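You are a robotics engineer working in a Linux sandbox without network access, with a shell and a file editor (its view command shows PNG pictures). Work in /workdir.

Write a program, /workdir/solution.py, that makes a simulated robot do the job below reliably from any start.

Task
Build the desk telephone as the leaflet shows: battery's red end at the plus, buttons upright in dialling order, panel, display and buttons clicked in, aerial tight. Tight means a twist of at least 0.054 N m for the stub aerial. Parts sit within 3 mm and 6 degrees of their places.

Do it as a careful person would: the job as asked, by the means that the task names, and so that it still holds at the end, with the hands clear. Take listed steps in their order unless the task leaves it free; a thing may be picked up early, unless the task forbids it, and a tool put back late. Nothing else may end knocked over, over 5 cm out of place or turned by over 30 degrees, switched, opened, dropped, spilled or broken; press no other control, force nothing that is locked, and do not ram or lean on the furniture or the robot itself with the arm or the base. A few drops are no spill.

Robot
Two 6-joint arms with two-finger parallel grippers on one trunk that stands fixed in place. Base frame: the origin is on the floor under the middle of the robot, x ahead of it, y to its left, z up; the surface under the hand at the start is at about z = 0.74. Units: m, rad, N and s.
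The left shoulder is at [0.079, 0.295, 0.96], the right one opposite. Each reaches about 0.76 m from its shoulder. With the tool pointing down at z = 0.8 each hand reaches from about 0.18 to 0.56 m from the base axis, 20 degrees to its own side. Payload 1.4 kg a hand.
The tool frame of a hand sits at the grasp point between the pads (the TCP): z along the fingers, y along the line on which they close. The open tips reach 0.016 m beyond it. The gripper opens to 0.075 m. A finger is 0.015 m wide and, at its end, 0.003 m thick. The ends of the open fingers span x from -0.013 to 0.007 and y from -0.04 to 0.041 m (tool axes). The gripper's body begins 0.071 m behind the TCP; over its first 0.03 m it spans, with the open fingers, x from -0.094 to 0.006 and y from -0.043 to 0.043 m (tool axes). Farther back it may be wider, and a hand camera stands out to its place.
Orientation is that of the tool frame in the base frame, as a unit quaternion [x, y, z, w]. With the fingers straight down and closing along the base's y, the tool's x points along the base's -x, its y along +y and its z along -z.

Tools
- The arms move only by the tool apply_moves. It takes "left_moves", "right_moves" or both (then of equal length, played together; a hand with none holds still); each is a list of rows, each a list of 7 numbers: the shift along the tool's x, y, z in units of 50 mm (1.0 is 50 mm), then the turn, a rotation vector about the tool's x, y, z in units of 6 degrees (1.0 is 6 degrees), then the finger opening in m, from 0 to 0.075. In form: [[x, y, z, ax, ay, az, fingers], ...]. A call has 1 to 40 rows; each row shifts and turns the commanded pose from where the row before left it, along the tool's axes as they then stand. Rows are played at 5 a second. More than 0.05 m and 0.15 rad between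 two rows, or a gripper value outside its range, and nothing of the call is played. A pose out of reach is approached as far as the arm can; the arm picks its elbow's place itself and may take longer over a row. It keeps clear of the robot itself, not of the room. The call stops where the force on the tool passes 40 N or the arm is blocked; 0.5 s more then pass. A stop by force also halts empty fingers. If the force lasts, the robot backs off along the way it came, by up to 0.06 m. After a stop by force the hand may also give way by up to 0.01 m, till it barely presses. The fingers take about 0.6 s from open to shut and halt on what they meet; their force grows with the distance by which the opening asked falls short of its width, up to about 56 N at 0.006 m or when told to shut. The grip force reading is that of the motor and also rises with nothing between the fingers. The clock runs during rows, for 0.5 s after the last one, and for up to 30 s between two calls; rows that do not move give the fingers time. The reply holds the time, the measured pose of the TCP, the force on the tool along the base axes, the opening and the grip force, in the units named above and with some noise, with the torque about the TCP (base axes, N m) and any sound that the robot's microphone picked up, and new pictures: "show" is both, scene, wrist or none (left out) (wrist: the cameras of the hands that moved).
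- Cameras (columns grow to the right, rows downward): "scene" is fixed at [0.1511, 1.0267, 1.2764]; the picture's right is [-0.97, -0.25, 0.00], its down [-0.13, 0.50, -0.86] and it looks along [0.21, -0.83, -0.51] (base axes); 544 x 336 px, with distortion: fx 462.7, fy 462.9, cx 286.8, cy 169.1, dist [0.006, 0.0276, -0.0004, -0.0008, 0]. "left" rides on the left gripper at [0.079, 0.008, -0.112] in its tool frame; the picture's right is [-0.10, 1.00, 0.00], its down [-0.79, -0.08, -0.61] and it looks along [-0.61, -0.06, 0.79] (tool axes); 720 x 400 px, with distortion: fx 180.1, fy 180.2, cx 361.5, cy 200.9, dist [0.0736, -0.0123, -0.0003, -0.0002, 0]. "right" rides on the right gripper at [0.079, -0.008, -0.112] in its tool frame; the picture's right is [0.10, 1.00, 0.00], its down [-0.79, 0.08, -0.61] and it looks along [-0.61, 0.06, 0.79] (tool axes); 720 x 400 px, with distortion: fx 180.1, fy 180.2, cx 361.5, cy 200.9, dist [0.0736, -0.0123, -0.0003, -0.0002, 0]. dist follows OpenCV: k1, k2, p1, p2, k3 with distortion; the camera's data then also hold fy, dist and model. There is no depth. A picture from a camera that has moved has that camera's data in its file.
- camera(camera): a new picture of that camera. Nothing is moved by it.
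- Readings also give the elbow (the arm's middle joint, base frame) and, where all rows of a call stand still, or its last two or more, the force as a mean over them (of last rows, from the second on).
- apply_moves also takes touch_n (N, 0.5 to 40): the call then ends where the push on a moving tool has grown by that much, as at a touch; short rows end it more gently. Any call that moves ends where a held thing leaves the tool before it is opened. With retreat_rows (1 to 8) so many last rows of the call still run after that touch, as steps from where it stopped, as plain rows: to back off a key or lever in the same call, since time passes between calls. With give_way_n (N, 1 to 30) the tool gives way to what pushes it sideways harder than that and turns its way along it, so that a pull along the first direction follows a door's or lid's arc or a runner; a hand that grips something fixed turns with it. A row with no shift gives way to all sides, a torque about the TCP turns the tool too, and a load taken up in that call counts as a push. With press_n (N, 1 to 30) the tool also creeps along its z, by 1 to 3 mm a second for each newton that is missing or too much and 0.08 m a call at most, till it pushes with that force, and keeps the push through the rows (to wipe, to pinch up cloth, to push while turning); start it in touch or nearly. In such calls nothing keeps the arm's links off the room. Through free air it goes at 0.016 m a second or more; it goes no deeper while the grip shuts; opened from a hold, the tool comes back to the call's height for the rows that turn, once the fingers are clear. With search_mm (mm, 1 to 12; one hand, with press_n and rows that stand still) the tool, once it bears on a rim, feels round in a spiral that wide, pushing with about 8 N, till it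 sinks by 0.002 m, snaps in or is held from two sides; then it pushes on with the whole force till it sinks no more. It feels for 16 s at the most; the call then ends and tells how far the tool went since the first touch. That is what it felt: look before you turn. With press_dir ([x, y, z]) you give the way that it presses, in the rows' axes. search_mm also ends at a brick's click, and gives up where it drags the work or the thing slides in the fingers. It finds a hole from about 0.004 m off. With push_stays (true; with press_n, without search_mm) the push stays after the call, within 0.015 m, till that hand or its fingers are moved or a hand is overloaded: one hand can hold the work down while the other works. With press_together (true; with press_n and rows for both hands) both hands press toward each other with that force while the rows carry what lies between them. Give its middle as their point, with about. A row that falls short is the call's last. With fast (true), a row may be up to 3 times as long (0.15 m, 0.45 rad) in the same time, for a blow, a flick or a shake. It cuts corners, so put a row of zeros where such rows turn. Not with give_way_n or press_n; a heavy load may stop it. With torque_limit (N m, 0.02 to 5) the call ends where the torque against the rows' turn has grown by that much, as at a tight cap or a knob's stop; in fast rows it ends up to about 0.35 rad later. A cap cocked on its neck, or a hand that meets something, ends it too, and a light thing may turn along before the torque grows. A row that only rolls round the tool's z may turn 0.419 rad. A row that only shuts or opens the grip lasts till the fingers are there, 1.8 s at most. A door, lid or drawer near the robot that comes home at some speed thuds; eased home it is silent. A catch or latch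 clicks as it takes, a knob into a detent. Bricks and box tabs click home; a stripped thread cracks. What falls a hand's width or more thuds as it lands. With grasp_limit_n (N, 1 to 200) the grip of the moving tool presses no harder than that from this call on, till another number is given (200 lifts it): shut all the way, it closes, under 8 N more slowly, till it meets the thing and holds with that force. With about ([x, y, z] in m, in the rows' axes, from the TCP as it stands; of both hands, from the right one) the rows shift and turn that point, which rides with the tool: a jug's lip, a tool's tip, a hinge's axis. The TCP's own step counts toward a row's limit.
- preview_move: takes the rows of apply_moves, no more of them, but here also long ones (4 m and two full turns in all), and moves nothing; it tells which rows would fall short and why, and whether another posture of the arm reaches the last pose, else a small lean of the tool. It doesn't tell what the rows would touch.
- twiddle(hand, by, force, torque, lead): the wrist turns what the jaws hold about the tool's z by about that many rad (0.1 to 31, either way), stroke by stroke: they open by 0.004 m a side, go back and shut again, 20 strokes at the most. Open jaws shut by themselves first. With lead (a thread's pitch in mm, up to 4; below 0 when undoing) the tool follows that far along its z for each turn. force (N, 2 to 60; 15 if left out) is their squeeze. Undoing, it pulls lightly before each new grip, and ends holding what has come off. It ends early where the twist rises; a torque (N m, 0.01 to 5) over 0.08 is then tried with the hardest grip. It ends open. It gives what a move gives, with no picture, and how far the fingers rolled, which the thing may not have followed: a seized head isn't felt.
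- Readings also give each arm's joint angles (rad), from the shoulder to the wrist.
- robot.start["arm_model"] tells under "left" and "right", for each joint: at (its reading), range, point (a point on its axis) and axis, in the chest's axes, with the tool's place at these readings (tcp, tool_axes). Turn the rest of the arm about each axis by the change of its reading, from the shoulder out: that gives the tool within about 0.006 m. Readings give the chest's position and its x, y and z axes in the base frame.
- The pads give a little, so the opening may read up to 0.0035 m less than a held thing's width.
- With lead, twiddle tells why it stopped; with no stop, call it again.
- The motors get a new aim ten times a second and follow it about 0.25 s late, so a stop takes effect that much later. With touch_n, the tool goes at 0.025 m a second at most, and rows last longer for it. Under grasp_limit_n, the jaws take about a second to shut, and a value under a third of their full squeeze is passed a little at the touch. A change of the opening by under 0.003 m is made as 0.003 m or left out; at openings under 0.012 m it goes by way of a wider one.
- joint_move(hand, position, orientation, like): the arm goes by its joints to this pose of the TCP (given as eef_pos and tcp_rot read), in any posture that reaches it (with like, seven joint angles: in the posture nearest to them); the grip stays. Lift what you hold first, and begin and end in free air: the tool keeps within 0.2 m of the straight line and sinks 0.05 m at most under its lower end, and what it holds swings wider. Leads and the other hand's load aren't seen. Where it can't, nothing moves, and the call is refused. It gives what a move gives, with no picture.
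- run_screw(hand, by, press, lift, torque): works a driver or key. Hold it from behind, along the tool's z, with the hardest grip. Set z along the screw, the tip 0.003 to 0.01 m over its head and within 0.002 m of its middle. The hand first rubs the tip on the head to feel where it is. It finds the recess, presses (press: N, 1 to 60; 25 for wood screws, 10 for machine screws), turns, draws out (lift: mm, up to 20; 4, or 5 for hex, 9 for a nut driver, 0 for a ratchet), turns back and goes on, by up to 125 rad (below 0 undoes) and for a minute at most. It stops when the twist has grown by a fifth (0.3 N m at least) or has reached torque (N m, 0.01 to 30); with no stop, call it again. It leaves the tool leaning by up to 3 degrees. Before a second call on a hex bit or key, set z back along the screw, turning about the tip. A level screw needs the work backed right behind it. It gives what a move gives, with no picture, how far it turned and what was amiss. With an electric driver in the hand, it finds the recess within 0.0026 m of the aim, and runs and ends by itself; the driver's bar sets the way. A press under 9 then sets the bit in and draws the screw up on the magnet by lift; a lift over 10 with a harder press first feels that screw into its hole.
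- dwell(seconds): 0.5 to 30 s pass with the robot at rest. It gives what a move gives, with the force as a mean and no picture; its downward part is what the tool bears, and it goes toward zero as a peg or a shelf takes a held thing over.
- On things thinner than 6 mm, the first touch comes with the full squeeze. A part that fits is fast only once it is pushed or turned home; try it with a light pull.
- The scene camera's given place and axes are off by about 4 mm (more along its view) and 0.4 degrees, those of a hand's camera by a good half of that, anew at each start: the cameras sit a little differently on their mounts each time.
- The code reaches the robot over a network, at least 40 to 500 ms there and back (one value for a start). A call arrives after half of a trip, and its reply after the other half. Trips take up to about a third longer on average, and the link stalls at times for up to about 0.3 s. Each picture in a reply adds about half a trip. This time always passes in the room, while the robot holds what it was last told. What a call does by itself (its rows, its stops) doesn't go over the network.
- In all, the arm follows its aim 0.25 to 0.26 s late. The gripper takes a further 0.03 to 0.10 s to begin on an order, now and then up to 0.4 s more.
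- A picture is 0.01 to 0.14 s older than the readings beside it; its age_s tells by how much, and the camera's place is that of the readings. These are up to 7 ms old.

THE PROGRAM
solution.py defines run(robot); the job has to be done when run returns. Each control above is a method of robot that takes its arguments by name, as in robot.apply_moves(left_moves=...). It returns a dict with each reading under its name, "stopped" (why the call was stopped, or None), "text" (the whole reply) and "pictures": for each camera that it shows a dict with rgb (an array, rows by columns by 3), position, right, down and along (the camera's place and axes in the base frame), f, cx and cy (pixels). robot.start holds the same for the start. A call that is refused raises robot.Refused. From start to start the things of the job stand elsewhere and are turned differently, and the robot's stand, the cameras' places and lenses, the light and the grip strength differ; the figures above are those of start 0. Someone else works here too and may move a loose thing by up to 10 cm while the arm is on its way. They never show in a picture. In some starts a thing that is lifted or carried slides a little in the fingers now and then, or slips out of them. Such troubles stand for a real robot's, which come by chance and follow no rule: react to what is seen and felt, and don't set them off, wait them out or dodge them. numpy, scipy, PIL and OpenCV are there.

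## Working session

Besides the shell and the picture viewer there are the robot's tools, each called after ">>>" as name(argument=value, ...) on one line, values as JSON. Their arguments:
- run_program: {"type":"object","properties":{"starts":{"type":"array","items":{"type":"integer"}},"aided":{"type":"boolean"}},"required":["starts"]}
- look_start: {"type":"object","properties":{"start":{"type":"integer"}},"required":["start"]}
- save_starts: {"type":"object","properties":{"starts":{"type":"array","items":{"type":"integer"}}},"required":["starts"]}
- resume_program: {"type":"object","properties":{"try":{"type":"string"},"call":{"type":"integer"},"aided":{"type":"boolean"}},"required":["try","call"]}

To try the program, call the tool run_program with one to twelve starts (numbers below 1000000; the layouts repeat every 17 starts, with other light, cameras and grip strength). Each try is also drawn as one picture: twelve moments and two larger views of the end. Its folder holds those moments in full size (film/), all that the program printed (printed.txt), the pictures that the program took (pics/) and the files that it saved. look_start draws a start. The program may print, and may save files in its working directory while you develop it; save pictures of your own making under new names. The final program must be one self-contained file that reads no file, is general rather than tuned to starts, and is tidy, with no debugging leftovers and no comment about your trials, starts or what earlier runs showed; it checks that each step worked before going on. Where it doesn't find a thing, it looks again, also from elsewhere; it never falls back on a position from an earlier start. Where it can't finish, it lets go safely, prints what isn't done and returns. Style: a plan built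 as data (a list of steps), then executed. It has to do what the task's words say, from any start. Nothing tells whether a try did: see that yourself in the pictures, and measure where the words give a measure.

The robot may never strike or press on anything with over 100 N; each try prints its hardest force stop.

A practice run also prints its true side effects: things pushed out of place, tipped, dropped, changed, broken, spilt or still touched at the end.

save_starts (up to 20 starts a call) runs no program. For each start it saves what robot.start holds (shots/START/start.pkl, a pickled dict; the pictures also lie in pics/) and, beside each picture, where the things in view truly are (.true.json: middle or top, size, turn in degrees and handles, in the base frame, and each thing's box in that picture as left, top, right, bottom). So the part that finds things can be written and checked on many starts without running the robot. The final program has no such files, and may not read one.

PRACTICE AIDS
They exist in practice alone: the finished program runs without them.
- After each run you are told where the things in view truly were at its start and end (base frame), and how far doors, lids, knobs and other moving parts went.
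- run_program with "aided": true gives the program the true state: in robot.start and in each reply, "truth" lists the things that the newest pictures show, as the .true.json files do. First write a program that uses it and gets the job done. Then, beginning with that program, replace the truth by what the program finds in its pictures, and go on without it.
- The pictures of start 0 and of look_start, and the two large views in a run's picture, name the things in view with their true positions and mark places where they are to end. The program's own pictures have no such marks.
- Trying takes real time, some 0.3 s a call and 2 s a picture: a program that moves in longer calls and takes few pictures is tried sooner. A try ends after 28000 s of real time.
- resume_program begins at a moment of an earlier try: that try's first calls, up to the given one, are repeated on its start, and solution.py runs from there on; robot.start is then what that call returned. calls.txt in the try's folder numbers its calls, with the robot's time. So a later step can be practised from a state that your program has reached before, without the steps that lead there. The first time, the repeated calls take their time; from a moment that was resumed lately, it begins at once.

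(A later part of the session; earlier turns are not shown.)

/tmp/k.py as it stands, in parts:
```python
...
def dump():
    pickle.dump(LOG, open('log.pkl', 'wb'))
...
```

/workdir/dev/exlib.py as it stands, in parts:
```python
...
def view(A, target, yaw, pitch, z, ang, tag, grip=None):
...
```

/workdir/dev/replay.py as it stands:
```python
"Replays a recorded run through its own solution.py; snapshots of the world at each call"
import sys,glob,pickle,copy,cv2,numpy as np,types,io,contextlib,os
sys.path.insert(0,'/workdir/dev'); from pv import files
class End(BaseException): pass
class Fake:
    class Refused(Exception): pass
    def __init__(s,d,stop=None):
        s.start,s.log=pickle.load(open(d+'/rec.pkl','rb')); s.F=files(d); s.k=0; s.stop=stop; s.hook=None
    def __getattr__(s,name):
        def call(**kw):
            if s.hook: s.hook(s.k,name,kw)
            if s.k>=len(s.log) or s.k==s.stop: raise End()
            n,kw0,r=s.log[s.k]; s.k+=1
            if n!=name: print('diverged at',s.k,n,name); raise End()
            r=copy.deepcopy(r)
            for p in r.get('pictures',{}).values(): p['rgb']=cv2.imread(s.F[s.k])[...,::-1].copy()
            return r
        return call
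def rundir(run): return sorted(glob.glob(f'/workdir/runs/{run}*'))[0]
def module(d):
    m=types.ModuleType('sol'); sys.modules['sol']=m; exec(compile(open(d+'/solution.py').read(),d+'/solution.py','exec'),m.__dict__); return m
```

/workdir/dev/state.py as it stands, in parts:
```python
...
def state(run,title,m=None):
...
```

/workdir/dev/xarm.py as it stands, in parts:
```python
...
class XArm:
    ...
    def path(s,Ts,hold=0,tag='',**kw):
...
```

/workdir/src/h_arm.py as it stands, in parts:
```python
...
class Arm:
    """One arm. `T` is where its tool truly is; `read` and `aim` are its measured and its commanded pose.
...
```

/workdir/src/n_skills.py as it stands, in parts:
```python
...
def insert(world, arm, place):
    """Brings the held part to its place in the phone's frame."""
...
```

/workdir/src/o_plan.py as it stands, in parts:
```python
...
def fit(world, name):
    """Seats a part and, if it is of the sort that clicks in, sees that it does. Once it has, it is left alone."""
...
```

```bash
cd /workdir; cat src/ka_read.py src/l_route.py src/m_look.py
```

```text
# ---------------------------------------------------------------- reading the buttons

# The signs on the buttons' tops in cells of half a millimetre; each of them is underlined.
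SIGNS = {"1 2 3 4 5 6": """
.....++.... ...++++.... ....+++.... .......++.. ..+++++++.. .....++....
...+###.... ..######+.. ..+######.. .....+###+. .+#######+. ...+####+..
.+#####.... .###+++##+. .##+...##+. .....####+. .+#+....... ..+##++##+.
.#+.+##.... .##+...###. .++....+##. ....+####+. .+#+....... .+#+....+..
....+##.... .......+##. .......+##. ...+#+###+. .+#+....... .##........
....+##.... .......##+. .......##.. ...##++##+. .+#++++.... .##..++....
....+##.... ......+##.. ....++##... ..##+..##+. .+#######.. .##+####+..
....+##.... .....+##... ....####... .+#+...##+. .+#+...+#+. .###+++##+.
....+##.... ....###.... .......##+. .##+..+##+. ........##. .##+...+##.
....+##.... ...##+..... ........##. +###++####+ ........##. .##.....##.
....+##.... ..##+...... ........##. ########### ........##. .##.....##.
....+##.... .###+...... .##....+##. .....+###+. .##....+##. .+#+...+##.
.+++###+++. .####++###. .+##+.+##+. ......+##+. .+##+++##.. ..##+.+##+.
.+########+ +#########. ...#####... .......##.. ...+###+... ...+####+..
""", "7 8 9 * 0 #": """
.+++++++++. ....+++.... ....+++.... ........... ....+++.... ...........
+#########. ..#######.. ..######+.. ........... ..+#####+.. ....#...+#.
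.+++++####. .+##...##+. .###+++##+. ........... ..##+.+##.. ....#...++.
......+##+. .##+...+##. .##+...+##. ........... .+#+...+#+. ...++...#+.
......+##.. .##+...+##. .##....+##. ....+#+.... .##.....##. .++##+++##+
......##+.. ..##...##.. .##....+##. ....+#+.... .##.....##. .+###++##+.
.....+##... ...##+##... .##+...###. ....+#+.... .##.....##. ...#...++..
.....##+... ..+#####+.. .+##+++###. +#++###++#+ .##.....##. ...#...++..
....+##.... .+##...##+. ..+####+##. +#########+ .##.....##. ..+#...#+..
....##+.... .##.....##. ....++..##. ..++###++.. .##.....##. +#########.
...+##..... .##.....##. .......+#+. ...#####... .##.....##. .+#+..##+..
...+##..... .##+...+##. .+#+...##+. ..+##+##+.. .+#+...+#+. ..#...++...
...##+..... .+##+.+##+. .+##+++##.. .+##+.+##+. ..##+++##.. .+#...#+...
...##+..... ...#####... ...####+... ..+#...#+.. ...+###+... .++...#....
""", "call": """
............+++............
........+++#####+++........
....+++#############+++....
...+###################+...
..+#####################+..
..+#####################+..
.+#######+++++++++#######+.
.+#####++.........++#####+.
.#####+.............+#####.
+#####+.............+#####+
+####+...............+####+
.++##+...............+##++.
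...++.................++...
...........................
"""}
FLIPS = [shift(*BUTTON.shape.middle) @ turn @ shift(*-BUTTON.shape.middle)
         for turn in (np.eye(4), spin("z", 180), spin("x", 180), spin("y", 180))]
CERTAIN = 12.0


@functools.lru_cache(maxsize=None)
def inks():
    """For each key, how much darker than the rest its top is, in 28 by 41 cells."""
    tops = {}
    for keys, drawing in SIGNS.items():
        for key, rows in zip(keys.split(), zip(*map(str.split, drawing.strip().splitlines()))):
            top, half = np.zeros((28, 41), np.float32), len(rows[0]) // 2
            top[5:19, 20 - half:21 + half] = [[".+#".index(cell) / 2 for cell in row] for row in rows]
            top[23:25, 13:28] = [[1], [1 if key == "call" else 0.35]]
            tops[key] = top * (-1 if key == "call" else 1)
    return np.dstack([tops[key] for key in KEYS])


def legible(view, part, T):
    """The evidence for each key's sign, against a blank, on the top of a button at T (None if that doesn't show)."""
    rows, columns = np.mgrid[3:26, 5:36]
    points = apply(T, np.dstack([(columns - 20) / 2, (13.5 - rows) / 2, 17 + 0 * rows]) * MM)
    probes = points[::11, ::15].reshape(-1, 3)
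    if (unit(view.T[:3, 3] - probes[4]) @ T[:3, 2] < 0.3 or not view.shows(probes).all()
            or view.hidden(probes, [part]).any()):
        return None
    pixels = view.project(probes)
    scale = np.c_[(pixels[5] - pixels[3]) / 30, (pixels[7] - pixels[1]) / 22]
    if np.linalg.svd(scale)[1][1] < 0.25:
        return None
    offsets = grid(*[range(-7, 8)] * 2)[:, ::-1] @ scale.T
    blur = np.exp(-0.5 * (offsets ** 2).sum(1) / 0.95 ** 2).reshape(15, 15)
    tops = cv2.filter2D(inks(), -1, blur / blur.sum())
    light = view.sample(points).mean(2).ravel()
    light /= np.percentile(light, 80) + 1
    rows, columns = rows.ravel(), columns.ravel()
    shading = np.linalg.qr(np.c_[rows * 0 + 1, rows, columns, np.exp((3 - rows) / 1.5), np.exp((rows - 25) / 1.0)])[0]
    models = -np.hstack([tops[rows + down, columns + right] for down in range(-2, 3) for right in range(-2, 3)])
    light, models = (values - shading @ (shading.T @ values) for values in (light, models))
    overlaps, sizes = light @ models, (models ** 2).sum(0)
    depth = np.clip(overlaps / sizes, 0.45, 1.1)
    misfits = (light @ light - 2 * depth * overlaps + depth ** 2 * sizes).reshape(25, -1).min(0)
    grain = len(light) * 0.025 ** 2
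    return len(light) * abs(np.linalg.det(scale)) / 12 * np.log((light @ light + grain) / (misfits + grain))


def read_button(view, part):
    """Adds what a picture shows to a button's evidence for each key and each of the four ways round."""
    if np.linalg.norm(view.T[:3, 3] - part.middle) > 0.25 or not view.shows(part.middle[None])[0]:
        return
    own = copy.copy(view)
    own.blockers = [body for body in view.blockers if body is not part]
    seen = Body(part.shape, part.T, spread(1.5, 1))
    seen.T = nudge(seen.T, snap([own], seen, 3)[0])
    if adjust([own], [seen], (1.5, 1, 1))[0][0] < 0.35:
        return
    green = view.tints(view.sample(apply(seen.T, BUTTON.paint[0][0])[None], view.tones))[..., GREEN].mean()
    part.evidence[list(KEYS).index("call")] += CERTAIN * np.clip(4 * green - 1, -1, 1)
    for end in (0, 2):
        votes = [legible(own, part, seen.T @ flip) for flip in FLIPS[end:end + 2]]
        if votes[0] is not None and votes[1] is not None:
            floor = max(np.max(votes), 0) - CERTAIN
            part.evidence[:, end:end + 2] += np.maximum(np.transpose(votes), floor) - max(floor, 0)


def name_buttons(world):
    """Gives the loose buttons the names and the ways round that suit the evidence best.

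    Each gets `margins`: by how much it is sure which end is its top, and which button it is and which way it faces.
    """
    loose = [part for part in world.parts.values() if part.kind is BUTTON and not part.fitted]
    places = [(part.name, part.seat) for part in loose]
    keys = [list(KEYS).index(name.split()[1]) for name, _ in places]
    scores = np.array([part.evidence.max(1)[keys] for part in loose]).reshape(len(loose), len(loose))

    def best(table):
        pairs = linear_sum_assignment(table, maximize=True)
        return pairs[1], table[pairs].sum()

    choice, total = best(scores)
    for k, (part, j) in enumerate(zip(loose, choice)):
        part.name, part.seat = places[j]
        world.parts[part.name] = part
        way = part.evidence[keys[j]].argmax()
        part.evidence = part.evidence[:, np.arange(4) ^ way]
        part.T = part.T if part.T is None else part.T @ FLIPS[way]
        others = scores.copy()
        others[k, j] -= 1000
        own = part.evidence[keys[j]]
        part.margins = own[0] - own[2:].max(), min(own[0] - own[1:].max(), total - best(others)[1])


# ---------------------------------------------------------------- choosing grips, and places to grip anew

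HOVER = 0.03
SPANS = range(30, 106, 15)
Hop = collections.namedtuple("Hop", "cost arm start grip end release")


class Stuck(Trouble):
    """No grip will do for a part as it lies."""


def effort(world, arm, relief, kind, poses, spare, seated=False):
    """For each pose of a part and each of its grips, what it costs the arm to hold it so (inf where it can't).

    The fingers are taken to stand `spare` (m) wider than the part.
    """
    tools = poses[:, None] @ kind.tools
    lean = np.degrees(np.arccos(np.clip(-tools[..., 2, 2], -1, 1)))
    steepest = 60 if kind is AERIAL and not seated else 46 if not seated else 2 if kind is AERIAL else 32
    steepest, costs = steepest + 4 * world.daring * (steepest > 2), np.full(lean.shape, np.inf)
    rise = shift(z=0.055 / (1 + world.daring) if kind is AERIAL and seated else HOVER)
    for width in np.unique(kind.widths):
        index = np.nonzero((lean < steepest) & (abs(tools[..., 2, 1]) < 0.4) & (kind.widths == width))
        q, room = arm.calibration.postures(tools[index])
        room += 0.04 * world.daring
        index, q, room = tuple(i[room > 0.02] for i in index), q[room > 0.02], room[room > 0.02]
        if len(q):
            room = np.minimum(room, arm.calibration.postures(rise @ tools[index])[1] + 0.04 * world.daring)
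            free = relief.clearance(arm, tools[index], q, min(OPEN, width + spare)) + 0.0015 * world.daring
            cost = ((1.0 if seated else 0.4) * (lean[index] / 40) ** 2 + 8 * np.maximum(0, 0.25 - room) ** 2
                    + 0.3 * np.maximum(0, 1 - free / 0.004) + kind.costs[index[1]])
            costs[index] = np.where((room > 0.01) & (free > (-0.001 if seated else 0.0005)), cost, np.inf)
    return costs


def free_places(world, relief, part):
    """Poses on the mat where the part can be set down: as it lies now, or on a side that is nearer to upright."""
    shape = part.shape
    now = laid_flat(shape, part.T)
    sides = [laid_flat(shape, T) for T in (np.eye(4), spin("x", 90), spin("x", -90))]
    sides = [now] * int(now[2, 2] < 0.5) + sides[:3 if now[2, 2] < -0.5 else 1]
    step, turn = (0.025, 20) if part.kind in (BUTTON, AERIAL, SPEAKER) else (0.015, 15)
    spots = grid(np.arange(-0.15, 0.1, step), np.arange(-0.405, 0.41, step)) + world.mat.T[:2, 3]
    turns = np.array([spin("z", yaw) for yaw in range(0, 360, turn)])
    poses = (np.array([shift(x, y, MAT_TOP) for x, y in spots])[:, None] @ turns).reshape(-1, 4, 4)
    places = []
    for side in sides:
        side = shift(*-apply(side, shape.middle)[:2]) @ side
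        outline = apply(side, grid(*(np.linspace(a, b, 2 + int((b - a) / 0.02)) for a, b in zip(shape.low, shape.high))))
        outline = np.unique(np.round(outline * [1, 1, 0], 4), axis=0)
        borne = outline * (0.4 if part.kind in (BOARD, DISPLAY) else 1.0)
        corners = borne @ poses[:, :3, :3].transpose(0, 2, 1) + poses[:, None, :3, 3] - world.mat.T[:3, 3]
        on_mat = (abs(corners[..., :2]) < MAT.high[:2] + (0.006 if part is world.phone else -0.008)).all((1, 2))
        places.append(poses[on_mat & (relief.over("coarse", poses, outline) > -MM)] @ shift(z=-MAT_TOP) @ side)
    return np.concatenate(places)


def toppling(kind, costs):
    """Setting-down costs, given that a part may be let go leaning a little. Also returns the grips to pose by."""
    options = costs[:, kind.neighbours] + kind.tilts / 40
    return options.min(2), kind.neighbours[np.arange(costs.shape[1]), options.argmin(2)]


def first_hop(world, part, goal, seated=True):
    """The first of the fewest and easiest carries that bring a part to a goal.

    `start` and `end` are the part's poses before and after the carry. `release` is None if that ends at
    the goal, else the grip whose tool pose is used to set the part down.
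    """
    kind, arms = part.kind, list(world.arms.values())
    reliefs = [world.relief(arm, but=[part]) for arm in arms]
    starts, goals = part.T @ kind.twins, goal @ kind.twins

    def table(poses, spare, seated=False):
        return np.array([effort(world, arm, relief, kind, poses, spare, seated) for arm, relief in zip(arms, reliefs)])

    picking, ending = table(starts, 0.012), table(goals, 0.004, seated)
    if not np.isfinite(ending.min()):
        raise Trouble(f"no hand gets at the place for the {part.name}")
    holding, ends, releases = ending.min(1), goals[ending.argmin(1)], np.full(ending.shape[::2], -1)
    if (picking.min(1) + holding).min() > 1.8:
        places = free_places(world, world.relief(None, but=[part]), part)
        spots = places[:, :2, 3]
        detour = np.linalg.norm(spots - part.T[:2, 3], axis=1) + np.linalg.norm(spots - goal[:2, 3], axis=1)
        crowded = reliefs[0].maps["links"][reliefs[0].cells(places[:, :3, 3])] > MAT_TOP + MM
        taking = table(places, 0.012)
        setting, posed = map(np.array, zip(*(toppling(kind, costs) for costs in taking)))
        for _ in range(3):
            onward = (taking + holding[:, None]).min((0, 2))
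            if len(kind.twins) > 2:
                spot = np.unique(spots.round(3), axis=0, return_inverse=True)[1]
                onward = minimum(onward, spot, spot)
            total = setting + (onward + 1.0 + detour + 0.15 * crowded)[:, None]
            best, better = total.argmin(1), total.min(1) < holding
            holding = np.minimum(holding, total.min(1))
            ends[better] = places[best[better]]
            releases[better] = np.take_along_axis(posed, best[:, None], 1)[:, 0][better]
    total = picking + holding[:, None]
    a, twin, grip = np.unravel_index(total.argmin(), total.shape)
    if not np.isfinite(total.min()):
        raise Stuck(f"no way is open to move the {part.name}")
    return Hop(total.min(), arms[a], starts[twin], grip, ends[a, grip], releases[a, grip] if releases[a, grip] >= 0 else None)


def stroke_efforts(world, arm, relief, seats):
    """For strokes of each of the `SPANS`, each pose of the aerial's seat and each of its twins, taken clockwise: what
    it costs the arm to turn the aerial on from there."""
    poses = (seats[:, None] @ AERIAL.twins[::-1]).reshape(-1, 4, 4)
    costs = effort(world, arm, relief, AERIAL, poses, 0.018, True)[:, 0].reshape(len(seats), -1)
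    return np.array([np.max([np.roll(costs, -k, axis=1) for k in range(span // 15 + 1)], axis=0) + 45 / (span - 10)
                     for span in SPANS])


def bench_place(world):
    """The place for the base where the hands get at all the seats most easily, or None if it is best left alone."""
    phone, arms = world.phone, list(world.arms.values())
    bare = Relief(world.mat, [])
    places = np.concatenate([[phone.T], free_places(world, world.relief(None, but=[phone]), phone)])
    costs = np.min([stroke_efforts(world, arm, bare, places @ world.parts["aerial"].seat)[1:].min((0, 2))
                    for arm in arms], axis=0)
    for name in ("speaker", "battery", "board", "panel", "display", "handset",
                 "button 1", "button call", "button *", "button #"):
        part, open_ = world.parts[name], np.isfinite(costs)
        weight = 3 if part.kind is BUTTON else 1
        seats = places[open_] @ part.seat
        twins = part.kind.twins[::max(1, len(part.kind.twins) // 8)]
        efforts = np.array([[effort(world, arm, bare, part.kind, seats @ twin, 0.004, True).min(1) for twin in twins]
                            for arm in arms])
        costs[open_] += weight * efforts.min((0, 1))
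    note('bench', len(places), 'now %.2f' % costs[0], 'best', np.sort(costs)[:3])  #D
    costs[1:] += 0.7 + np.linalg.norm(places[1:, :2, 3] - phone.T[:2, 3], axis=1)
    order = np.argsort(costs)
    firsts = np.unique([round(yaw_of(T)) for T in places[order]], return_index=True)[1]
    best, board = (np.inf, 0), world.parts["board"]
    for k in order[np.sort(firsts)][:10]:
        if costs[k] >= best[0]:
            break
        try:
            cost = costs[k] + (first_hop(world, phone, places[k], False).cost if k else 0)
            phone.T = places[k]
            best = min(best, (cost + first_hop(world, board, phone.T @ board.seat).cost, k))
            note('   choice', k, places[k][:2, 3], round(yaw_of(places[k])), round(costs[k], 2), round(cost, 2), best)  #D
        except Trouble:
            continue
        finally:
            phone.T = places[0]
    k = best[1] if np.isfinite(best[0]) else order[0]
    return places[k] if k else None


# ---------------------------------------------------------------- looking round, and looking for what has gone astray

# For the right hand, and mirrored for the left: from the mat's middle ahead and sideways (m), height, yaw, pitch
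SURVEY = [(-0.06, -0.26, 0.89, 0, -10), (0.0, -0.34, 0.86, -60, 0), (0.03, -0.30, 0.85, 10, 20),
          (-0.03, -0.29, 0.85, 85, -10), (-0.09, -0.16, 0.85, -60, -15), (0.02, -0.12, 0.85, 25, 10),
          (-0.06, -0.06, 0.86, 75, -5)]
OUTLOOKS = np.array([spin("z", yaw) @ spin("y", 180 - pitch) for yaw in range(0, 360, 30) for pitch in (0, 25, 45)])
LARGE_TO_SMALL = BASE, CASED, PANEL, HANDSET, BOARD, DISPLAY, BATTERY, SPEAKER, AERIAL, BUTTON


def clear_way(world, arm):
    """Sends the other arm to its rest."""
    other = world.other(arm)
    if np.linalg.norm(other.T[:3, 3] - RESTS[other.side][:3, 3]) > 0.04:
        world.travel(other, RESTS[other.side])


def viewpoint(world, arm, ahead, sideways, height, yaw, pitch):
    """The tool's pose for a look at the mat, drawn toward the shoulder as far as the reach demands."""
    wanted = flat_pose(*(world.mat.T[:2, 3] + [ahead, sideways]), height, yaw) @ spin("y", 180 - pitch)
    homeward = np.r_[0.33, arm.chain.points[0, 1], height] - wanted[:3, 3]
    poses = np.array([shift(*share * homeward) @ wanted for share in np.linspace(0, 1, 21)])
    q, room = arm.calibration.postures(poses)
    free = world.relief(arm).clearance(arm, poses, q, OPEN, False)
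    return poses[np.argmax((room > 0.1) & (free > 0.02))]


def look_round(world, arm):
    """Pictures of an arm's half of the mat from several viewpoints, with the fingers open."""
    clear_way(world, arm)
    arm.opening, mirror, views = OPEN, -1 if arm.side == "left" else 1, []
    for ahead, sideways, height, yaw, pitch in SURVEY:
        world.travel(arm, viewpoint(world, arm, ahead, sideways * mirror, height, yaw * mirror, pitch))
        views.append(world.look(arm))
    return views


def sharpness(arm, relief, cameras, points, normals):
    """How many pixels a millimetre of each spot's surface takes up for each pose of a hand's camera (0 if hidden)."""
    sights = cameras[:, None, :3, 3] - points
    local = -sights @ cameras[:, :3, :3]
    depth = np.maximum(local[..., 2], 0.01)
    inside = (abs(local[..., 0]) < 1.45 * depth) & (abs(local[..., 1]) < 0.85 * depth)
    sharp = inside * np.maximum((unit(sights) * normals).sum(-1) - 0.2, 0) / 0.8 * 0.18 / depth
    index = np.nonzero(sharp > 0.3)
    hidden = gripper(round(OPEN / MM)).hides(arm.mount[:3, 3], apply(arm.mount, local[index]), 0.008)
    for way in (0.004, 0.012, 0.02, 0.03, 0.045) if relief else ():
        passed = (points + 0.004 * normals)[index[1]] + way * unit(sights[index])
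        hidden |= passed[:, 2] - 0.003 * (1 - normals[index[1], 2]) < relief.maps["fine"][relief.cells(passed)]
    sharp[index] *= ~hidden
    return sharp * (sharp > 0.3)


def look_at(world, points, normals=UP, weights=1.0, before=(), enough=1.0):
    """A picture that shows spots well, the first of them for sure, and not from where those `before` were taken.

    Sharper than `enough` pixels a millimetre they need not be. Returns None if no hand can take one.
    """
    normals, choices = np.broadcast_to(normals, points.shape), []
    steps = np.arange(-4, 5) * 0.03
    eyes = grid(steps, steps, MAT_TOP + np.array([0.06, 0.08, 0.11, 0.145, 0.18, 0.23])) + points[0] * [1, 1, 0]
    novelty = np.prod([np.ones(len(eyes))] + [ramp(np.linalg.norm(eyes - view.T[:3, 3], axis=1), 0.01, 0.07)
                                               for view in before], axis=0)
    for arm in world.arms.values():
        relief = world.relief(arm)
        cameras = np.tile(OUTLOOKS @ arm.mount, (len(eyes), 1, 1, 1))
        cameras[..., :3, 3] = eyes[:, None]
        cameras = cameras.reshape(-1, 4, 4)
        sharp = np.minimum(sharpness(arm, relief if normals[0, 2] < 0.5 else None, cameras, points, normals), enough)
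        scores = (sharp ** 2 * weights).sum(1) * (sharp[:, 0] > 0.55 * min(1.0, enough)) * novelty.repeat(len(OUTLOOKS))
        tools = cameras[scores > 0] @ inverse(arm.mount)
        near = arm.chain.solve(tools)[1] > -0.1
        tools, scores = tools[near], scores[scores > 0][near]
        scores *= 1 - 0.3 * np.linalg.norm(tools[:, :3, 3] - arm.T[:3, 3], axis=1) - 0.1 * (1 + tools[:, 2, 2])
        for index in np.array_split(np.argsort(-scores), len(scores) // 600 + 1) if len(scores) else ():
            q, room = arm.calibration.postures(tools[index])
            fit = index[(room > 0.08) & (relief.clearance(arm, tools[index], q, OPEN, False) > 0.012)]
            if len(fit):
                choices.append((scores[fit[0]], arm, tools[fit[0]]))
                break
    if not choices:
        return None
    _, arm, tool = max(choices, key=lambda choice: choice[0])
    clear_way(world, arm)
    arm.opening = OPEN
    world.travel(arm, tool)
    return world.look(arm)


def find_missing(world, finders):
    """Gives the missing parts the best places that the finders have for them."""
    for kind in LARGE_TO_SMALL:
        waiting = [part for part in world.missing() if part.kind is kind]
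        finds = [find for finder in finders if waiting for find in finder.finds(kind, len(waiting))]
        for _, trial, finder in sorted(finds, key=lambda find: -find[0]):
            if waiting and finder.possible(kind, trial.middle[None, :2])[0]:
                part = waiting.pop(0)
                part.T, part.perched, part.raised, part.leeway = trial.T, trial.perched, trial.raised, trial.leeway
                note('  found', part.name, part.middle.round(3), part.perched)  #D


def search(world, views, middle=None, span=1.0):
    """Looks for the missing parts in some pictures, and in further ones of the likeliest places."""
    for closer in range(4):
        fallen = any(part.fallen for part in world.missing()) and world.phone.T is not None
        finders = [sort(world, views, middle, span) for sort in (Finder, HeapFinder)[:1 + fallen]]
        find_missing(world, finders)
        if not world.missing() or closer == 3:
            return
        for finder in finders:
            for place, *_ in finder.candidates(world.missing()[0].kind, 1 + closer)[-2:]:
                view = look_at(world, finder.spot(place)[None], before=views)
                views = views + [view] * bool(view)


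def seek(world):
    """Finds the parts that have gone astray: round where they last were, and else all over the table."""
    for part in world.missing():
        if part.T is None and part.last_seen is not None:
            print(f"Looking for the {part.name}.")
            spots = np.r_[[(0, 0, 0)], grid(*[(-0.09, -0.03, 0.03, 0.09)] * 2, [0])] + [*part.last_seen[:2], MAT_TOP]
            views, weights = [], np.ones(len(spots))
            for _ in range(3):
                view = look_at(world, spots, weights=weights, before=views, enough=0.8)
                if view:
                    views.append(view)
                    weights *= np.where(view.shows(spots) & ~view.hidden(spots), 0.4, 1)
            if views:
                search(world, views, part.last_seen, 0.13)
    if world.missing():
        search(world, [view for arm in world.arms.values() for view in look_round(world, arm)])
    if world.missing():
        raise Trouble("can't find the " + ", the ".join(part.name for part in world.missing()))


def account(world):
    """Makes sure of the parts that the latest pictures have not borne out, once those that have fallen are found."""
    for _ in range(6):
        for part in world.lying():
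            if part.misses and not (part is world.phone and any(other.fallen for other in world.missing())):
                near = part.middle
                view = look_at(world, near[None], enough=1.1 if part.shape.radius < 0.05 else 0.8)
                support = world.refit(part, [view]) * painted(part, [view]) ** 0.5 if view else 0.0
                note(' check', part.name, '%.2f' % support, (part.middle - near) / MM)  #D
                part.misses = 0
                if support < 0.45:
                    part.lose(near)
        if not world.missing():
            return
        seek(world)


def study(world, name):
    """Reads the loose buttons till it is clear which one has that name and which way it lies, as far as they show."""
    views = collections.defaultdict(list)
    while True:
        name_buttons(world)
        doubtful = [part for part in world.lying() if part.kind is BUTTON and part.margins[1] < CERTAIN]
        if world.parts[name] not in doubtful:
            return
        faces = [(part, part.T @ flip) for part in doubtful for flip in FLIPS[:1 if part.margins[0] > CERTAIN else 3:2]]
        faces = [(part, T) for part, T in faces if T[2, 2] > -0.5]
        waiting = [(part, T) for part, T in faces if len(views[part, tuple(T[:3, 2].round())]) < 2]
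        if not waiting:
            return
        part, top = max(waiting, key=lambda face: (face[0].name == name, face[0].margins[0]))
        tried, tops = views[part, tuple(top[:3, 2].round())], np.array([top] + [T for _, T in faces])
        view = look_at(world, tops[:, :3, 3] + 0.017 * tops[:, :3, 2], tops[:, :3, 2], np.r_[3, np.ones(len(faces))],
                       tried, 1.4)
        note(' study', part.name, np.round(part.margins), len(doubtful), 'seen' if view else 'no view')  #D
        tried += [view] if view else [None, None]


def survey(world):
    """Finds the mat and every part on it, and learns how the arms and their cameras truly sit."""
    start = world.robot.start
    world.find_mat(world.arms["left"], start["pictures"]["left"], tool_reading(start, "left"))
    views = []
    for arm in world.arms.values():
        views += look_round(world, arm)
        world.find_fingers(arm, views[-len(SURVEY):])
    find_missing(world, [Finder(world, views)])
    for part in world.lying():
        part.trust(5)
    sources, views = [view.source for view in views], None
    views = world.locate_anew(sources)
    for part in world.parts.values():
        part.lose(None)
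    search(world, views)
    seek(world)
    board = world.parts["board"]
    if abs(wrap(yaw_of(board.T) + 90)) > 90:
        board.T = board.T @ spin("z", 180)
    world.fixtures = [Body(rails_shape(), board.T)] if board.raised else []
    for view in views:
        view.blockers = world.lying()
        for part in view.blockers:
            if part.kind is BUTTON:
                read_button(view, part)
```

```bash
cd /workdir; cat dev/state.py; cat dev/t_held4.py; cat dev/n.sh; cat dev/harness.py; W=170 dev/n.sh 040_start139 0 100000 all | grep -n "handset" | head -20
```

```text
"state(run, title): the World at a step's start, under the present code"
import sys; sys.path.insert(0,'/workdir/dev')
from replay import *
import zlib
def state(run,title,m=None):
    m=m or module('/workdir'); d=rundir(run); S=pickle.load(open(d+'/states.pkl','rb'))
    n=[k for k,v in S.items() if title in v[0]][0]
    F=Fake(d); F.k=n; R=m.Rec(F); R.n=n
    t,W=m.Unpk(io.BytesIO(zlib.decompress(S[n][1]))).load()
    for name,fresh in m.all_parts().items():
        for k,v in vars(fresh).items():
            if k in ('seat','depth','spot') or not hasattr(W.parts[name],k): setattr(W.parts[name],k,v)
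    m.note=lambda *a: print(*a)
    return m,W
import sys; sys.path.insert(0,'/workdir/dev')
from replay import *
import time
m=module('/workdir'); P=m.all_parts(); np.set_printoptions(precision=1,suppress=True,linewidth=200)
for f in sorted(glob.glob('/tmp/held_0*.pkl')):
    for r in pickle.load(open(f,'rb')):
        class A(m.Arm):
            T=r['T']
            def __init__(s): s.held,s.hold,s.clearness,s.mount,s.width=P[r['name']],r['hold'],r['clear'],r['mount'],r['width']
        a=A(); N=[]; m.note=lambda *x:N.append(x); t=time.time()
        ok=a.watch_held(m.View(r['pic']),range(-8,1) if r['push']>5 else range(13))
        old,new=m.mmdeg(m.gap(r['new'],r['hold'])),m.mmdeg(m.gap(a.hold,r['hold']))
        if old.any() or new.any() or not ok: print(f[-7:-4],r['n'],r['name'],'C' if r['push']>5 else '-',old,new,N[0][0].strip(),ok,'%.1fs'%(time.time()-t))
#!/bin/bash
# n.sh run a b [all]
awk -v a=$2 -v b=$3 '{n=substr($1,2)+0} n>=a&&n<=b' /workdir/runs/$1*/notes.txt | { if [ -z "$4" ]; then grep -v "seen mat"; else cat; fi; } | sed 's/np.float64//g; s/  */ /g' | cut -c1-${W:-200}
import pickle, time, traceback, io, zlib, base64, resource
class Rec:
    "logs every call without its pixels"
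    now = None
    def __init__(s, robot): s.r, s.start, s.Refused, s.log, s.n = robot, robot.start, robot.Refused, [], 0; Rec.now = s
    def __getattr__(s, name):
        def call(**kw):
            r = getattr(s.r, name)(**kw); s.n += 1
            s.log.append((name, kw, {**r, 'pictures': {k: {a: b for a, b in p.items() if a != 'rgb'} for k, p in r.get('pictures', {}).items()}}))
            return r
        return call
np.set_printoptions(precision=2, suppress=True, linewidth=170)
NOTES = []
def note(*a): NOTES.append(' '.join(map(str, ('#%d' % Rec.now.n, *a))))
def mmdeg(d): return (np.asarray(d)/np.repeat([MM,DEG],3)).round(1)
def extra(r):
    return ' | '.join(l for l in r['text'].split('\n') if not re.match(r'(t:|left|right|chest|truth|picture)',l))[:400]
class Pk(pickle.Pickler):
    def persistent_id(s, o):
        if o is Rec.now: return ('robot',)
        for k, v in globals().items() if isinstance(o, (Kind, Shape, type)) else ():
            if v is o and (not isinstance(o, type) or o.__module__ == __name__): return ('g', k)
            if isinstance(v, Kind) and v.shape is o: return ('s', k)
        if isinstance(o, dict) and 'rgb' in o: return ('none',)
class Unpk(pickle.Unpickler):
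    def persistent_load(s, p):
        return Rec.now if p[0] == 'robot' else globals()[p[1]] if p[0] == 'g' else globals()[p[1]].shape if p[0] == 's' else None
STATES = {}
_carry_out = carry_out
def carry_out(world, step):
    if step is not PLAN[0]:
        try:
            f = io.BytesIO(); Pk(f).dump((step.title, world)); STATES.setdefault(Rec.now.n, (step.title, zlib.compress(f.getvalue())))
        except Exception as e: note('no state', repr(e))
    note('STEP', step.title)
    return _carry_out(world, step)
def resumed(robot):
    title, world = Unpk(io.BytesIO(zlib.decompress(base64.b85decode(STATE)))).load()
    for name, fresh in all_parts().items():
        for k, v in vars(fresh).items():
            if k in ('seat', 'depth', 'spot') or not hasattr(world.parts[name], k): setattr(world.parts[name], k, v)
    for arm in world.arms.values(): arm.mat_tone = getattr(arm, 'mat_tone', np.log([90, 120, 155]))
    globals().get('prepare', lambda world: None)(world)
    steps = PLAN[[s.title for s in PLAN].index(title):]
    for step in steps[:globals().get('STEPS', 99)]:
        if not carry_out(world, step):
            carry_out(world, PLAN[-1]); print('Not done:', step.title); return
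    print('resumed to the end')
def run(robot):
    R = Rec(robot); t = time.process_time()
    try: (resumed if 'STATE' in globals() else main)(R)
    except Exception: note(traceback.format_exc()); print(traceback.format_exc()[-300:])
    finally:
        print('calls', R.n, 'cpu %.0f' % (time.process_time()-t), 'MB', resource.getrusage(0).ru_maxrss // 1024)
        pickle.dump((robot.start, R.log), open('rec.pkl', 'wb')); open('notes.txt', 'w').write('\n'.join(NOTES) + '\n')
        pickle.dump(STATES, open('states.pkl', 'wb'))
23:#30 found handset [0.63 0.48 0.76] False
67:#30 found handset [0.63 0.48 0.76] False
827:#1047 STEP lay the handset in its cradle
828:#1047 hop handset 3.32 41 [0 0]
830:#1049 take handset left lean 39 sup 0.82 [ 0.1 0.3 -0.7 0.4 -0.2 0.8]
838:#1062 hop handset 0.06 None [0 0]
840:#1064 take handset left lean 0 sup 0.77 [ 0.1 -2.1 -0.1 0. -0. -0.2]
948:#1181 TROUBLE lay the handset in its cradle the handset does not go in
954:#1192 hop handset 0.06 None [0 0]
956:#1194 take handset left lean 0 sup 0.77 [-0.1 -0.3 -0. 0. 0. 0. ]
974:#1214 done handset 0.67 [-0.5 -0.2 -0.2 0.6 0.4 0.3] 0.9 []
```

```bash
cd /workdir; W=170 dev/n.sh 040_start139 1047 1220 all | cut -c1-150 | head -150; cat dev/held_collect.py; ls /tmp/held_0*.pkl | wc -l
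```

```text
#1047 STEP lay the handset in its cradle
#1047 hop handset 3.32 41 [0 0]
#1049 seen mat 0.90 [0. 0.] cam [-1.9 0.9 0.5 -0. -0.1 0.3] hand:82 [ 0. 0. -0.]
#1049 take handset left lean 39 sup 0.82 [ 0.1 0.3 -0.7 0.4 -0.2 0.8]
#1053 seen mat 0.67 [-1. 3.] cam [-1.2 -0.2 0.2 0. 0.1 0.3] hand:84 None
#1053 grip [-1. -0.2 -0.7 0. 0.6 0. ] w 37.5 sup 0.69 [ 0.7 -0.4 -1.1 0.4 -0.2 0.3] sz 0.39
#1056 seen mat 0.56 [0. 0.] cam [ 0.6 -0.1 0.3 0.1 0.1 -0.2] None
#1056 held 0.55 -> 0.59 [-0.6 -0.2 -0.5 -0.2 0.6 -0.1] 0.07
#1058 put z 0.1 -0.06 tilt 0
#1062 seen mat 0.55 [ 0. -1.] cam [ 0.4 0.4 -0.9 -0.1 0.1 -0.1] hand:74 None
#1062 lies 0.86 [ 0.2 -2.4 -0. 0. 0. 0.2]
#1062 hop handset 0.06 None [0 0]
#1064 seen mat 0.92 [ 0. -3.] cam [-0.1 0.9 0.3 -0. 0. 0.2] base:81 hand:76 [-0.1 1. 0.2]
#1064 take handset left lean 0 sup 0.77 [ 0.1 -2.1 -0.1 0. -0. -0.2]
#1070 seen mat 0.89 [1. 1.] cam [-0. -0.3 0.1 0.1 -0. -0. ] base:80 hand:77 [-0. -0. 0.]
#1070 grip [ 0.5 0.1 -0.9 0.1 0.1 0.2] w 37.5 sup 0.76 [0. 0. 0.1 0.1 0.3 0.1] sz 0.25
#1073 seen mat 0.93 [0. 0.] cam [-0.9 -0.2 -0. -0. 0.1 -0.1] base:68 [-0.3 0. -0.1]
#1073 held 0.32 -> 0.52 [-0.9 -0.2 -0.8 0.1 -1.9 -0.3] 0.36
#1073 sight off [-3. 0.6 24.7 0. 0.1 0.3] push -1.38
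#1075 seen mat 0.93 [0. 0.] cam [ 0.3 0.2 0.3 0. -0. 0.1] base:69 [-0.5 -0. -0.1]
#1075 held 0.32 -> 0.53 [-0.8 -0.3 -1.3 -0.1 -1.7 -0.4] 0.42
#1075 sight off [ 0.7 1.6 14.4 1.6 -0.2 0.8] push -0.37
#1079 settled in 4 [ 0.1 -0.5 0.5 -0.1 -0. -0. ]
#1080 kin [-0.4 -0.7 6. -0.2 -0.1 0. ] 
#1081 sway [ 1.92 3.28 -0. ] [-5.46, 0.16, 6.41] [0.8 1.1 6.6] 
#1082 sway [-0.15 -3. 0. ] [-6.32, 2.84, 5.94] [-0.4 -2.5 6.1] 
#1083 press 1.5 [-4.19, 3.67, 7.26] [522.8 110.5 794.1] 
#1084 sway [0.15 3. 0. ] [2.87, -1.6, 10.67] [0.5 0.9 5.8] 
#1085 sway [ 3. -0.15 0. ] [-7.67, 2.53, 5.71] [ 0.9 -0.7 6.6] 
#1086 press 1.5 [0.25, 0.3, 9.51] [524.4 112.8 794.6] 
#1087 sway [-3. 0.15 0. ] [4.84, -1.37, 8.86] [-0.8 -1.7 6.4] 
#1088 sway [-3.2 -3.84 0. ] [-4.01, 4.93, 5.3] [-1.2 -3.1 6.5] 
#1089 press 1.5 [0.73, 3.97, 6.97] [521.7 110.1 794.6] 
#1090 sway [ 2.79 -4.15 0. ] [-6.81, 5.53, 6.38] [-0.3 -2.6 6.5] 
#1091 sway [3.2 3.84 0. ] [1.92, -1.91, 8.9] [1.1 1. 6.5] 
#1092 sway [-2.79 4.15 0. ] [4.08, -2.08, 7.93] [0.1 0.6 6.4] 
#1094 seen mat 0.93 [0. 0.] cam [ 0.5 0.6 1.4 -0.1 -0.1 0.1] base:70 [-0.4 -0.1 -0.1]
#1094 held 0.28 -> 0.50 [-0.8 -0.4 -2.7 0. -1.6 -0.1] 0.64
#1094 sight off [ 1. 0.3 10. 0.5 -0.6 0.1] push 5.85
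#1097 seen mat 0.93 [0. 0.] cam [ 0.3 1.3 0.3 -0.1 0. 0. ] base:69 [-0.4 -0.1 -0. ]
#1097 held 0.42 -> 0.49 [-0.6 -0. -1.3 0.1 -1.1 -0.2] 0.10
#1097 sight off [-1.9 2.2 19.3 -0. 0.2 0.4] push 0.01
#1099 settled in 2 [ 0.4 -0.5 0.4 -0. 0.2 0.4]
#1100 kin [-0. -0.9 6. -0.5 0.4 0.4] 
#1101 sway [ 0. 3.91 -0. ] [2.87, -0.6, 9.01] [0.6 1. 6. ] 
#1102 sway [-0.14 -3. 0. ] [-6.04, 5.97, 4.99] [-0. -1.8 6.5] 
#1103 press 1.5 [-6.12, 6.26, 6.5] [523.3 110.3 794.7] 
#1104 sway [0.14 3. 0. ] [3.39, -1.31, 9.67] [0.3 0.1 5.7] 
#1105 sway [ 3. -0.14 0. ] [-7.09, 3.77, 5.8] [ 0.8 -1. 6.5] 
#1106 press 1.5 [-6.79, 3.46, 7.31] [524.4 111.5 794.4] 
#1107 sway [-3. 0.14 0. ] [4.52, -0.06, 10.49] [-0.3 -0.6 5.8] 
#1108 sway [-3.18 -3.86 0. ] [-4.62, 5.36, 5.92] [-0.4 -1.9 6.2] 
#1109 press 1.5 [-4.42, 6.19, 7.67] [522.8 110.6 794.2] 
#1110 sway [ 2.81 -4.14 0. ] [-6.56, 5.51, 8.8] [ 0.5 -1.6 5.6] 
#1111 sway [3.18 3.86 0. ] [2.31, -1.88, 10.09] [2.1 2.2 5.8] 
#1112 sway [-2.81 4.14 0. ] [4.72, -2.01, 8.24] [0.6 0.9 6.1] 
#1114 seen mat 0.92 [0. 0.] cam [-1.1 0.3 1.7 -0.2 -0.3 -0.1] base:70 [-0.9 -0.5 -0.1]
#1114 held 0.41 -> 0.52 [-0.7 -0.3 -2.1 -0. -1.5 0.2] 0.25
#1114 sight off [ 1. -0.6 7.4 -0.6 -0.4 0.5] push 4.74
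#1117 seen mat 0.93 [0. 0.] cam [-1.2 -0.1 0.6 -0.1 -0.1 -0.2] base:69 [-0.1 0.1 0. ]
#1117 held 0.40 -> 0.50 [ 0.6 -0.1 -2.6 -0. 1.1 -0.4] 0.18
#1117 sight off [-2.7 -0.7 20.8 -0.2 -0.2 0.3] push 0.08
#1119 settled in 2 [ 0.3 -0.3 0.1 -0.1 -0.3 0.3]
#1120 kin [-0.1 -0.1 6.4 -0.3 0.1 0.3] 
#1121 press 1.5 [2.3, -0.37, 11.9] [522.8 111.9 794.2] 
#1122 sway [ 3.3 0.47 -0. ] [-7.07, 2.51, 6.2] [0.9 1. 6.5] 
#1123 sway [-0.15 -3. 0. ] [2.65, 0.95, 9.87] [-0.1 -1.4 6.3] 
#1124 sway [0.15 3. 0. ] [3.48, -1.9, 8.9] [1. 1.8 6.5] 
#1125 sway [ 3. -0.15 0. ] [-7.25, 2.6, 4.35] [1.6 0.1 6.7] 
#1126 press 1.5 [-7.66, 2.69, 5.16] [525. 111.8 794.7] 
#1127 press 3.0 [2.94, -0.34, 9.75] [524.6 111.8 794.5] 
#1128 sway [-3. 0.15 0. ] [4.24, -1.37, 9.17] [ 0.3 -0.8 6.7] 
#1129 sway [-3.19 -3.85 0. ] [-3.14, 5.09, 4.97] [-0.1 -2. 6.7] 
#1130 press 1.5 [-2.41, 5.12, 6.32] [522.6 110.2 794.6] 
#1131 sway [ 2.8 -4.14 0. ] [-6.34, 4.91, 6.77] [ 0.7 -1.9 6.4] 
#1132 sway [3.19 3.85 0. ] [0.75, -1.38, 9.9] [1.9 1.8 6.2] 
#1133 sway [-2.8 4.14 0. ] [4.54, -2.13, 9.23] [1.2 1.9 6.5] 
#1135 seen mat 0.93 [0. 0.] cam [-0.4 -0.7 1.1 -0.1 -0.1 -0.1] base:71 [-0.4 0.3 -0.1]
#1135 held 0.39 -> 0.53 [-0.8 -0.4 -1.3 -0.1 -1.6 0.3] 0.27
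#1135 sight off [ 1.1 -0.7 7.5 -1. -0.8 0.5] push 5.45
#1138 seen mat 0.93 [0. 0.] cam [-0.2 1.1 0.4 -0.1 -0.1 0.2] base:69 [-0.3 -0.3 -0. ]
#1138 held 0.52 -> 0.57 [-0.6 -0.1 -0.5 -0. -1.2 0.1] 0.06
#1138 sight off [-0.2 1.3 20. -0.2 0.2 0.5] push 0.15
#1140 settled in 2 [-0.2 -0. -0.4 -0.2 0.2 0.6]
#1141 kin [-0.8 -0.4 6.5 -0.8 0.3 0.5] 
#1142 press 1.5 [2.6, 2.02, 9.94] [522.5 111.1 794.6] 
#1143 sway [ 3.57 1.61 -0. ] [-7.46, 3.06, 5.67] [1. 0.2 6.6] 
#1144 press 1.5 [-2.95, 1.71, 8.2] [524.4 111.5 794.6] 
#1145 sway [-0.14 -3. 0. ] [3.09, 2.76, 10.31] [-0.3 -1.1 6.4] 
#1146 sway [0.14 3. 0. ] [3.12, -1.21, 10.77] [0.7 1.7 6.2] 
#1147 sway [ 3. -0.14 0. ] [-7.16, 2.65, 5.64] [0.9 0.4 6.5] 
#1148 press 1.5 [-4.0, 1.49, 6.46] [524.3 111.8 794.7] 
#1149 sway [-3. 0.14 0. ] [4.45, -1.37, 9.13] [-0.1 0.1 6.2] 
#1150 sway [-3.18 -3.86 0. ] [-3.1, 5.58, 5.11] [-0.7 -1.8 6.6] 
#1151 press 1.5 [-0.41, 5.27, 7.33] [522.1 109.7 794.5] 
#1152 sway [ 2.81 -4.13 0. ] [-6.28, 6.26, 7.25] [ 0.3 -1.1 6.3] 
#1153 sway [3.18 3.86 0. ] [2.29, -1.41, 9.76] [1.4 2.1 6.3] 
#1154 sway [-2.81 4.13 0. ] [4.97, -1.83, 8.14] [0.7 1.4 6.5] 
#1156 seen mat 0.93 [0. 0.] cam [ 0.2 -0.2 0.7 -0.2 -0. -0.1] base:70 [-0.3 0.1 -0. ]
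#1156 held 0.37 -> 0.52 [-0.8 -0.4 -2.6 0. -1.7 0.2] 0.43
#1156 sight off [ 1.2 0.3 9.8 0.8 -0.5 0.2] push 3.91
#1159 seen mat 0.93 [0. 0.] cam [-0.5 -0.1 0. 0. -0. -0.1] base:69 [-0.3 0. -0. ]
#1159 held 0.44 -> 0.50 [-0.6 -0. -1.2 0.1 -1.1 -0.1] 0.09
#1159 sight off [-1.6 0.5 19. -0. 0.4 0.5] push 0.39
#1165 settled in 6 [-0.6 -0.5 -0.3 -0. 0.2 0.4]
#1166 kin [-0.2 -1.1 7.2 -0.2 0.4 0.4] 
#1167 press 1.5 [3.13, 1.96, 8.47] [523.1 110.2 794.8] 
#1168 sway [ 1.39 4.14 -0. ] [1.29, -0.6, 7.12] [1.2 1.7 6.6] 
#1169 sway [-0.15 -3. 0. ] [-4.46, 4.74, 6.45] [-0.2 -1.6 6.4] 
#1170 sway [0.15 3. 0. ] [3.48, -1.29, 8.49] [0.4 0.5 6.6] 
#1171 sway [ 3. -0.15 0. ] [-6.76, 3.25, 5.45] [ 1.1 -0.6 6.5] 
#1172 press 1.5 [-6.68, 2.81, 7.33] [524.7 110.6 794.5] 
#1173 sway [-3. 0.15 0. ] [4.79, -0.04, 8.91] [-0.1 -1. 6.6] 
#1174 sway [-3.19 -3.85 0. ] [2.79, 3.14, 6.87] [-0.2 -1.9 6.7] 
#1175 sway [ 2.8 -4.14 0. ] [-6.41, 5.4, 5.76] [ 0.4 -1.8 6.7] 
#1176 press 1.5 [-6.56, 6.24, 7.62] [524. 109.5 794.6] 
#1177 sway [3.19 3.85 0. ] [0.4, -2.0, 9.73] [2.2 2.1 6.2] 
#1178 sway [-2.8 4.14 0. ] [4.49, -2.19, 9.31] [0.8 1.7 6.3] 
#1180 seen mat 0.93 [0. 0.] cam [ 0.1 0. 0.8 -0.2 -0. 0.1] base:70 [-0.4 0. -0. ]
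#1180 held 0.38 -> 0.50 [-0.9 -0.3 -2.4 0. -1.8 0.2] 0.34
#1180 sight off [ 0.9 -0.7 7.2 -0.9 -0.3 0.5] push 4.67
#1181 TROUBLE lay the handset in its cradle the handset does not go in
#1184 seen mat 0.52 [0. 0.] cam [-0.2 -1.6 0.1 -0. -0. -0.1] base:70 [ 0.1 -0.1 0.1]
#1184 held 0.41 -> 0.72 [-0.1 0.1 6.6 0. -0.1 0.6] 1.36
#1186 put z 0.2 1.14 tilt 2
#1190 seen mat 0.54 [ 0. -1.] cam [-0.5 -0.8 -0.6 0.1 -0.1 -0. ] base:72 hand:77 [-0. -0.8 0.1]
#1190 lies 0.77 [ 0.5 -0.8 0.2 -0. 0. 0.1]
#1192 hop handset 0.06 None [0 0]
#1194 seen mat 0.55 [0. 0.] cam [0. 1.5 0.9 0. 0.1 0.2] base:71 hand:76 [-0. -0.5 0. ]
#1194 take handset left lean 0 sup 0.77 [-0.1 -0.3 -0. 0. 0. 0. ]
#1198 seen mat 0.49 [0. 0.] cam [ 0.2 0.3 0.3 -0.1 -0.1 0.1] base:68 hand:74 [-0.1 -0.2 -0.1]
#1198 grip [-0.5 -0.2 -1.8 0. 0.4 0.1] w 37.5 sup 0.69 [-0.8 0.1 -0.1 0.1 0.1 -0. ] sz 0.28
#1201 seen mat 0.93 [0. 0.] cam [-0.4 0.4 0.6 0.1 0. -0. ] base:69 [-0.2 0. -0.1]
#1201 held 0.65 -> 0.66 [ 0. -0.1 0.1 0. 0.3 0.1] 0.00
#1201 sight off [-1.8 4.1 26.7 0.1 -0.3 0.2] push 0.12
#1203 seen mat 0.93 [0. 0.] cam [-0.1 0.9 -0.2 -0.1 -0. 0.1] base:70 [-0.4 -0.1 -0. ]
#1203 held 0.59 -> 0.66 [ 0.4 -0.2 0. 0.1 1.2 0. ] 0.06
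#1203 sight off [-0.1 0.9 12.8 0.2 0. 0.2] push -0.81
#1205 settled in 2 [ 0.5 -0.4 -0.6 0.3 0.1 0.3]
#1206 kin [-0.5 -0.3 4.1 0.2 0.2 0.2] 
#1207 press 2.1 [-3.74, 2.07, 1.08] [523.7 109.7 790.1] 
#1208 press 4.4 [-3.2, 2.35, 3.2] [523.4 109.6 789.8] 
#1209 press 6.0 [1.57, 1.5, 7.34] [523.2 109.7 788.9] 
#1210 seen mat 0.93 [0. 0.] cam [ 0.3 0.2 0.9 -0.1 -0. 0.1] base:68 [-0.3 -0. -0. ]
#1210 held 0.56 -> 0.58 [ 0. -0.1 0.6 -0. 0.1 0.1] 0.01
#1210 sight off [-0.4 -0.6 0.9 -0.2 0.4 0.4] push 7.38
#1214 seen mat 0.93 [0. 2.] cam [-1.5 -1.9 -0.7 -0. 0. -0.3] base:69 hand:67 [-0.1 0.2 0. ]
#1214 done handset 0.67 [-0.5 -0.2 -0.2 0.6 0.4 0.3] 0.9 []
#1214 STEP take the hands clear
"collects every look at a held part in a run: held_collect.py RUN"
import sys; sys.path.insert(0,'/workdir/dev')
from replay import *
d=rundir(sys.argv[1]); m=module(d); F=Fake(d); out=[]
ow=m.World.watch_held
def watch(self,arm,view):
    out.append(dict(n=F.k,name=arm.held.name,picture={k:v for k,v in view.source[1].items() if k!='rgb'},file=F.F[F.k],mount=arm.mount,hold=arm.hold,width=arm.width,T=arm.T,clear=arm.clearness,grip=arm.grip))
    try: ow(self,arm,view)
    finally: out[-1]['after']=arm.hold
m.World.watch_held=watch
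os.chdir('/tmp')
with contextlib.redirect_stdout(io.StringIO()):
    try: m.main(m.Rec(F))
    except End: pass
pickle.dump(out,open(d+'/held.pkl','wb')); print(d,len(out),F.k)
2
```

```bash
cd /workdir; export OMP_NUM_THREADS=1 OPENBLAS_NUM_THREADS=1; cat dev/replay.py; cat > /tmp/h1.py <<'E'
import sys; sys.path.insert(0,'/workdir/dev')
from state import *
m,W=state('040_start139','handset')
ow=m.Arm.watch_held
class Stop(Exception): pass
def w(self,view,slides=range(13)):
    n=W.robot.n
    if n>=1073:
        pickle.dump(dict(pic=view.source[1],hold=self.hold,T=self.T,clear=self.clearness,mount=self.mount,width=self.width,name=self.held.name),open('/tmp/h139_%d.pkl'%n,'wb'))
        if n>=1094: raise Stop
    return ow(self,view,slides)
m.Arm.watch_held=w
try: m.fit(W,'handset')
except Stop: pass
E
python /tmp/h1.py | tail -5; ls /tmp/h139*
```

```text
"Replays a recorded run through its own solution.py; snapshots of the world at each call"
import sys,glob,pickle,copy,cv2,numpy as np,types,io,contextlib,os
sys.path.insert(0,'/workdir/dev'); from pv import files
class End(BaseException): pass
class Fake:
    class Refused(Exception): pass
    def __init__(s,d,stop=None):
        s.start,s.log=pickle.load(open(d+'/rec.pkl','rb')); s.F=files(d); s.k=0; s.stop=stop; s.hook=None
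    def __getattr__(s,name):
        def call(**kw):
            if s.hook: s.hook(s.k,name,kw)
            if s.k>=len(s.log) or s.k==s.stop: raise End()
            n,kw0,r=s.log[s.k]; s.k+=1
            if n!=name: print('diverged at',s.k,n,name); raise End()
            r=copy.deepcopy(r)
            for p in r.get('pictures',{}).values(): p['rgb']=cv2.imread(s.F[s.k])[...,::-1].copy()
            return r
        return call
def rundir(run): return sorted(glob.glob(f'/workdir/runs/{run}*'))[0]
def module(d):
    m=types.ModuleType('sol'); sys.modules['sol']=m; exec(compile(open(d+'/solution.py').read(),d+'/solution.py','exec'),m.__dict__); return m
      press 1.5 [0.73, 3.97, 6.97] [521.7 110.1 794.6] 
      sway [ 2.79 -4.15  0.  ] [-6.81, 5.53, 6.38] [-0.3 -2.6  6.5] 
      sway [3.2  3.84 0.  ] [1.92, -1.91, 8.9] [1.1 1.  6.5] 
      sway [-2.79  4.15  0.  ] [4.08, -2.08, 7.93] [0.1 0.6 6.4] 
      seen mat 0.93 [0. 0.] cam [ 0.5  0.6  1.4 -0.1 -0.1  0.1] base:70 [-0.4 -0.1 -0.1]
/tmp/h139_1073.pkl
/tmp/h139_1075.pkl
/tmp/h139_1094.pkl
```

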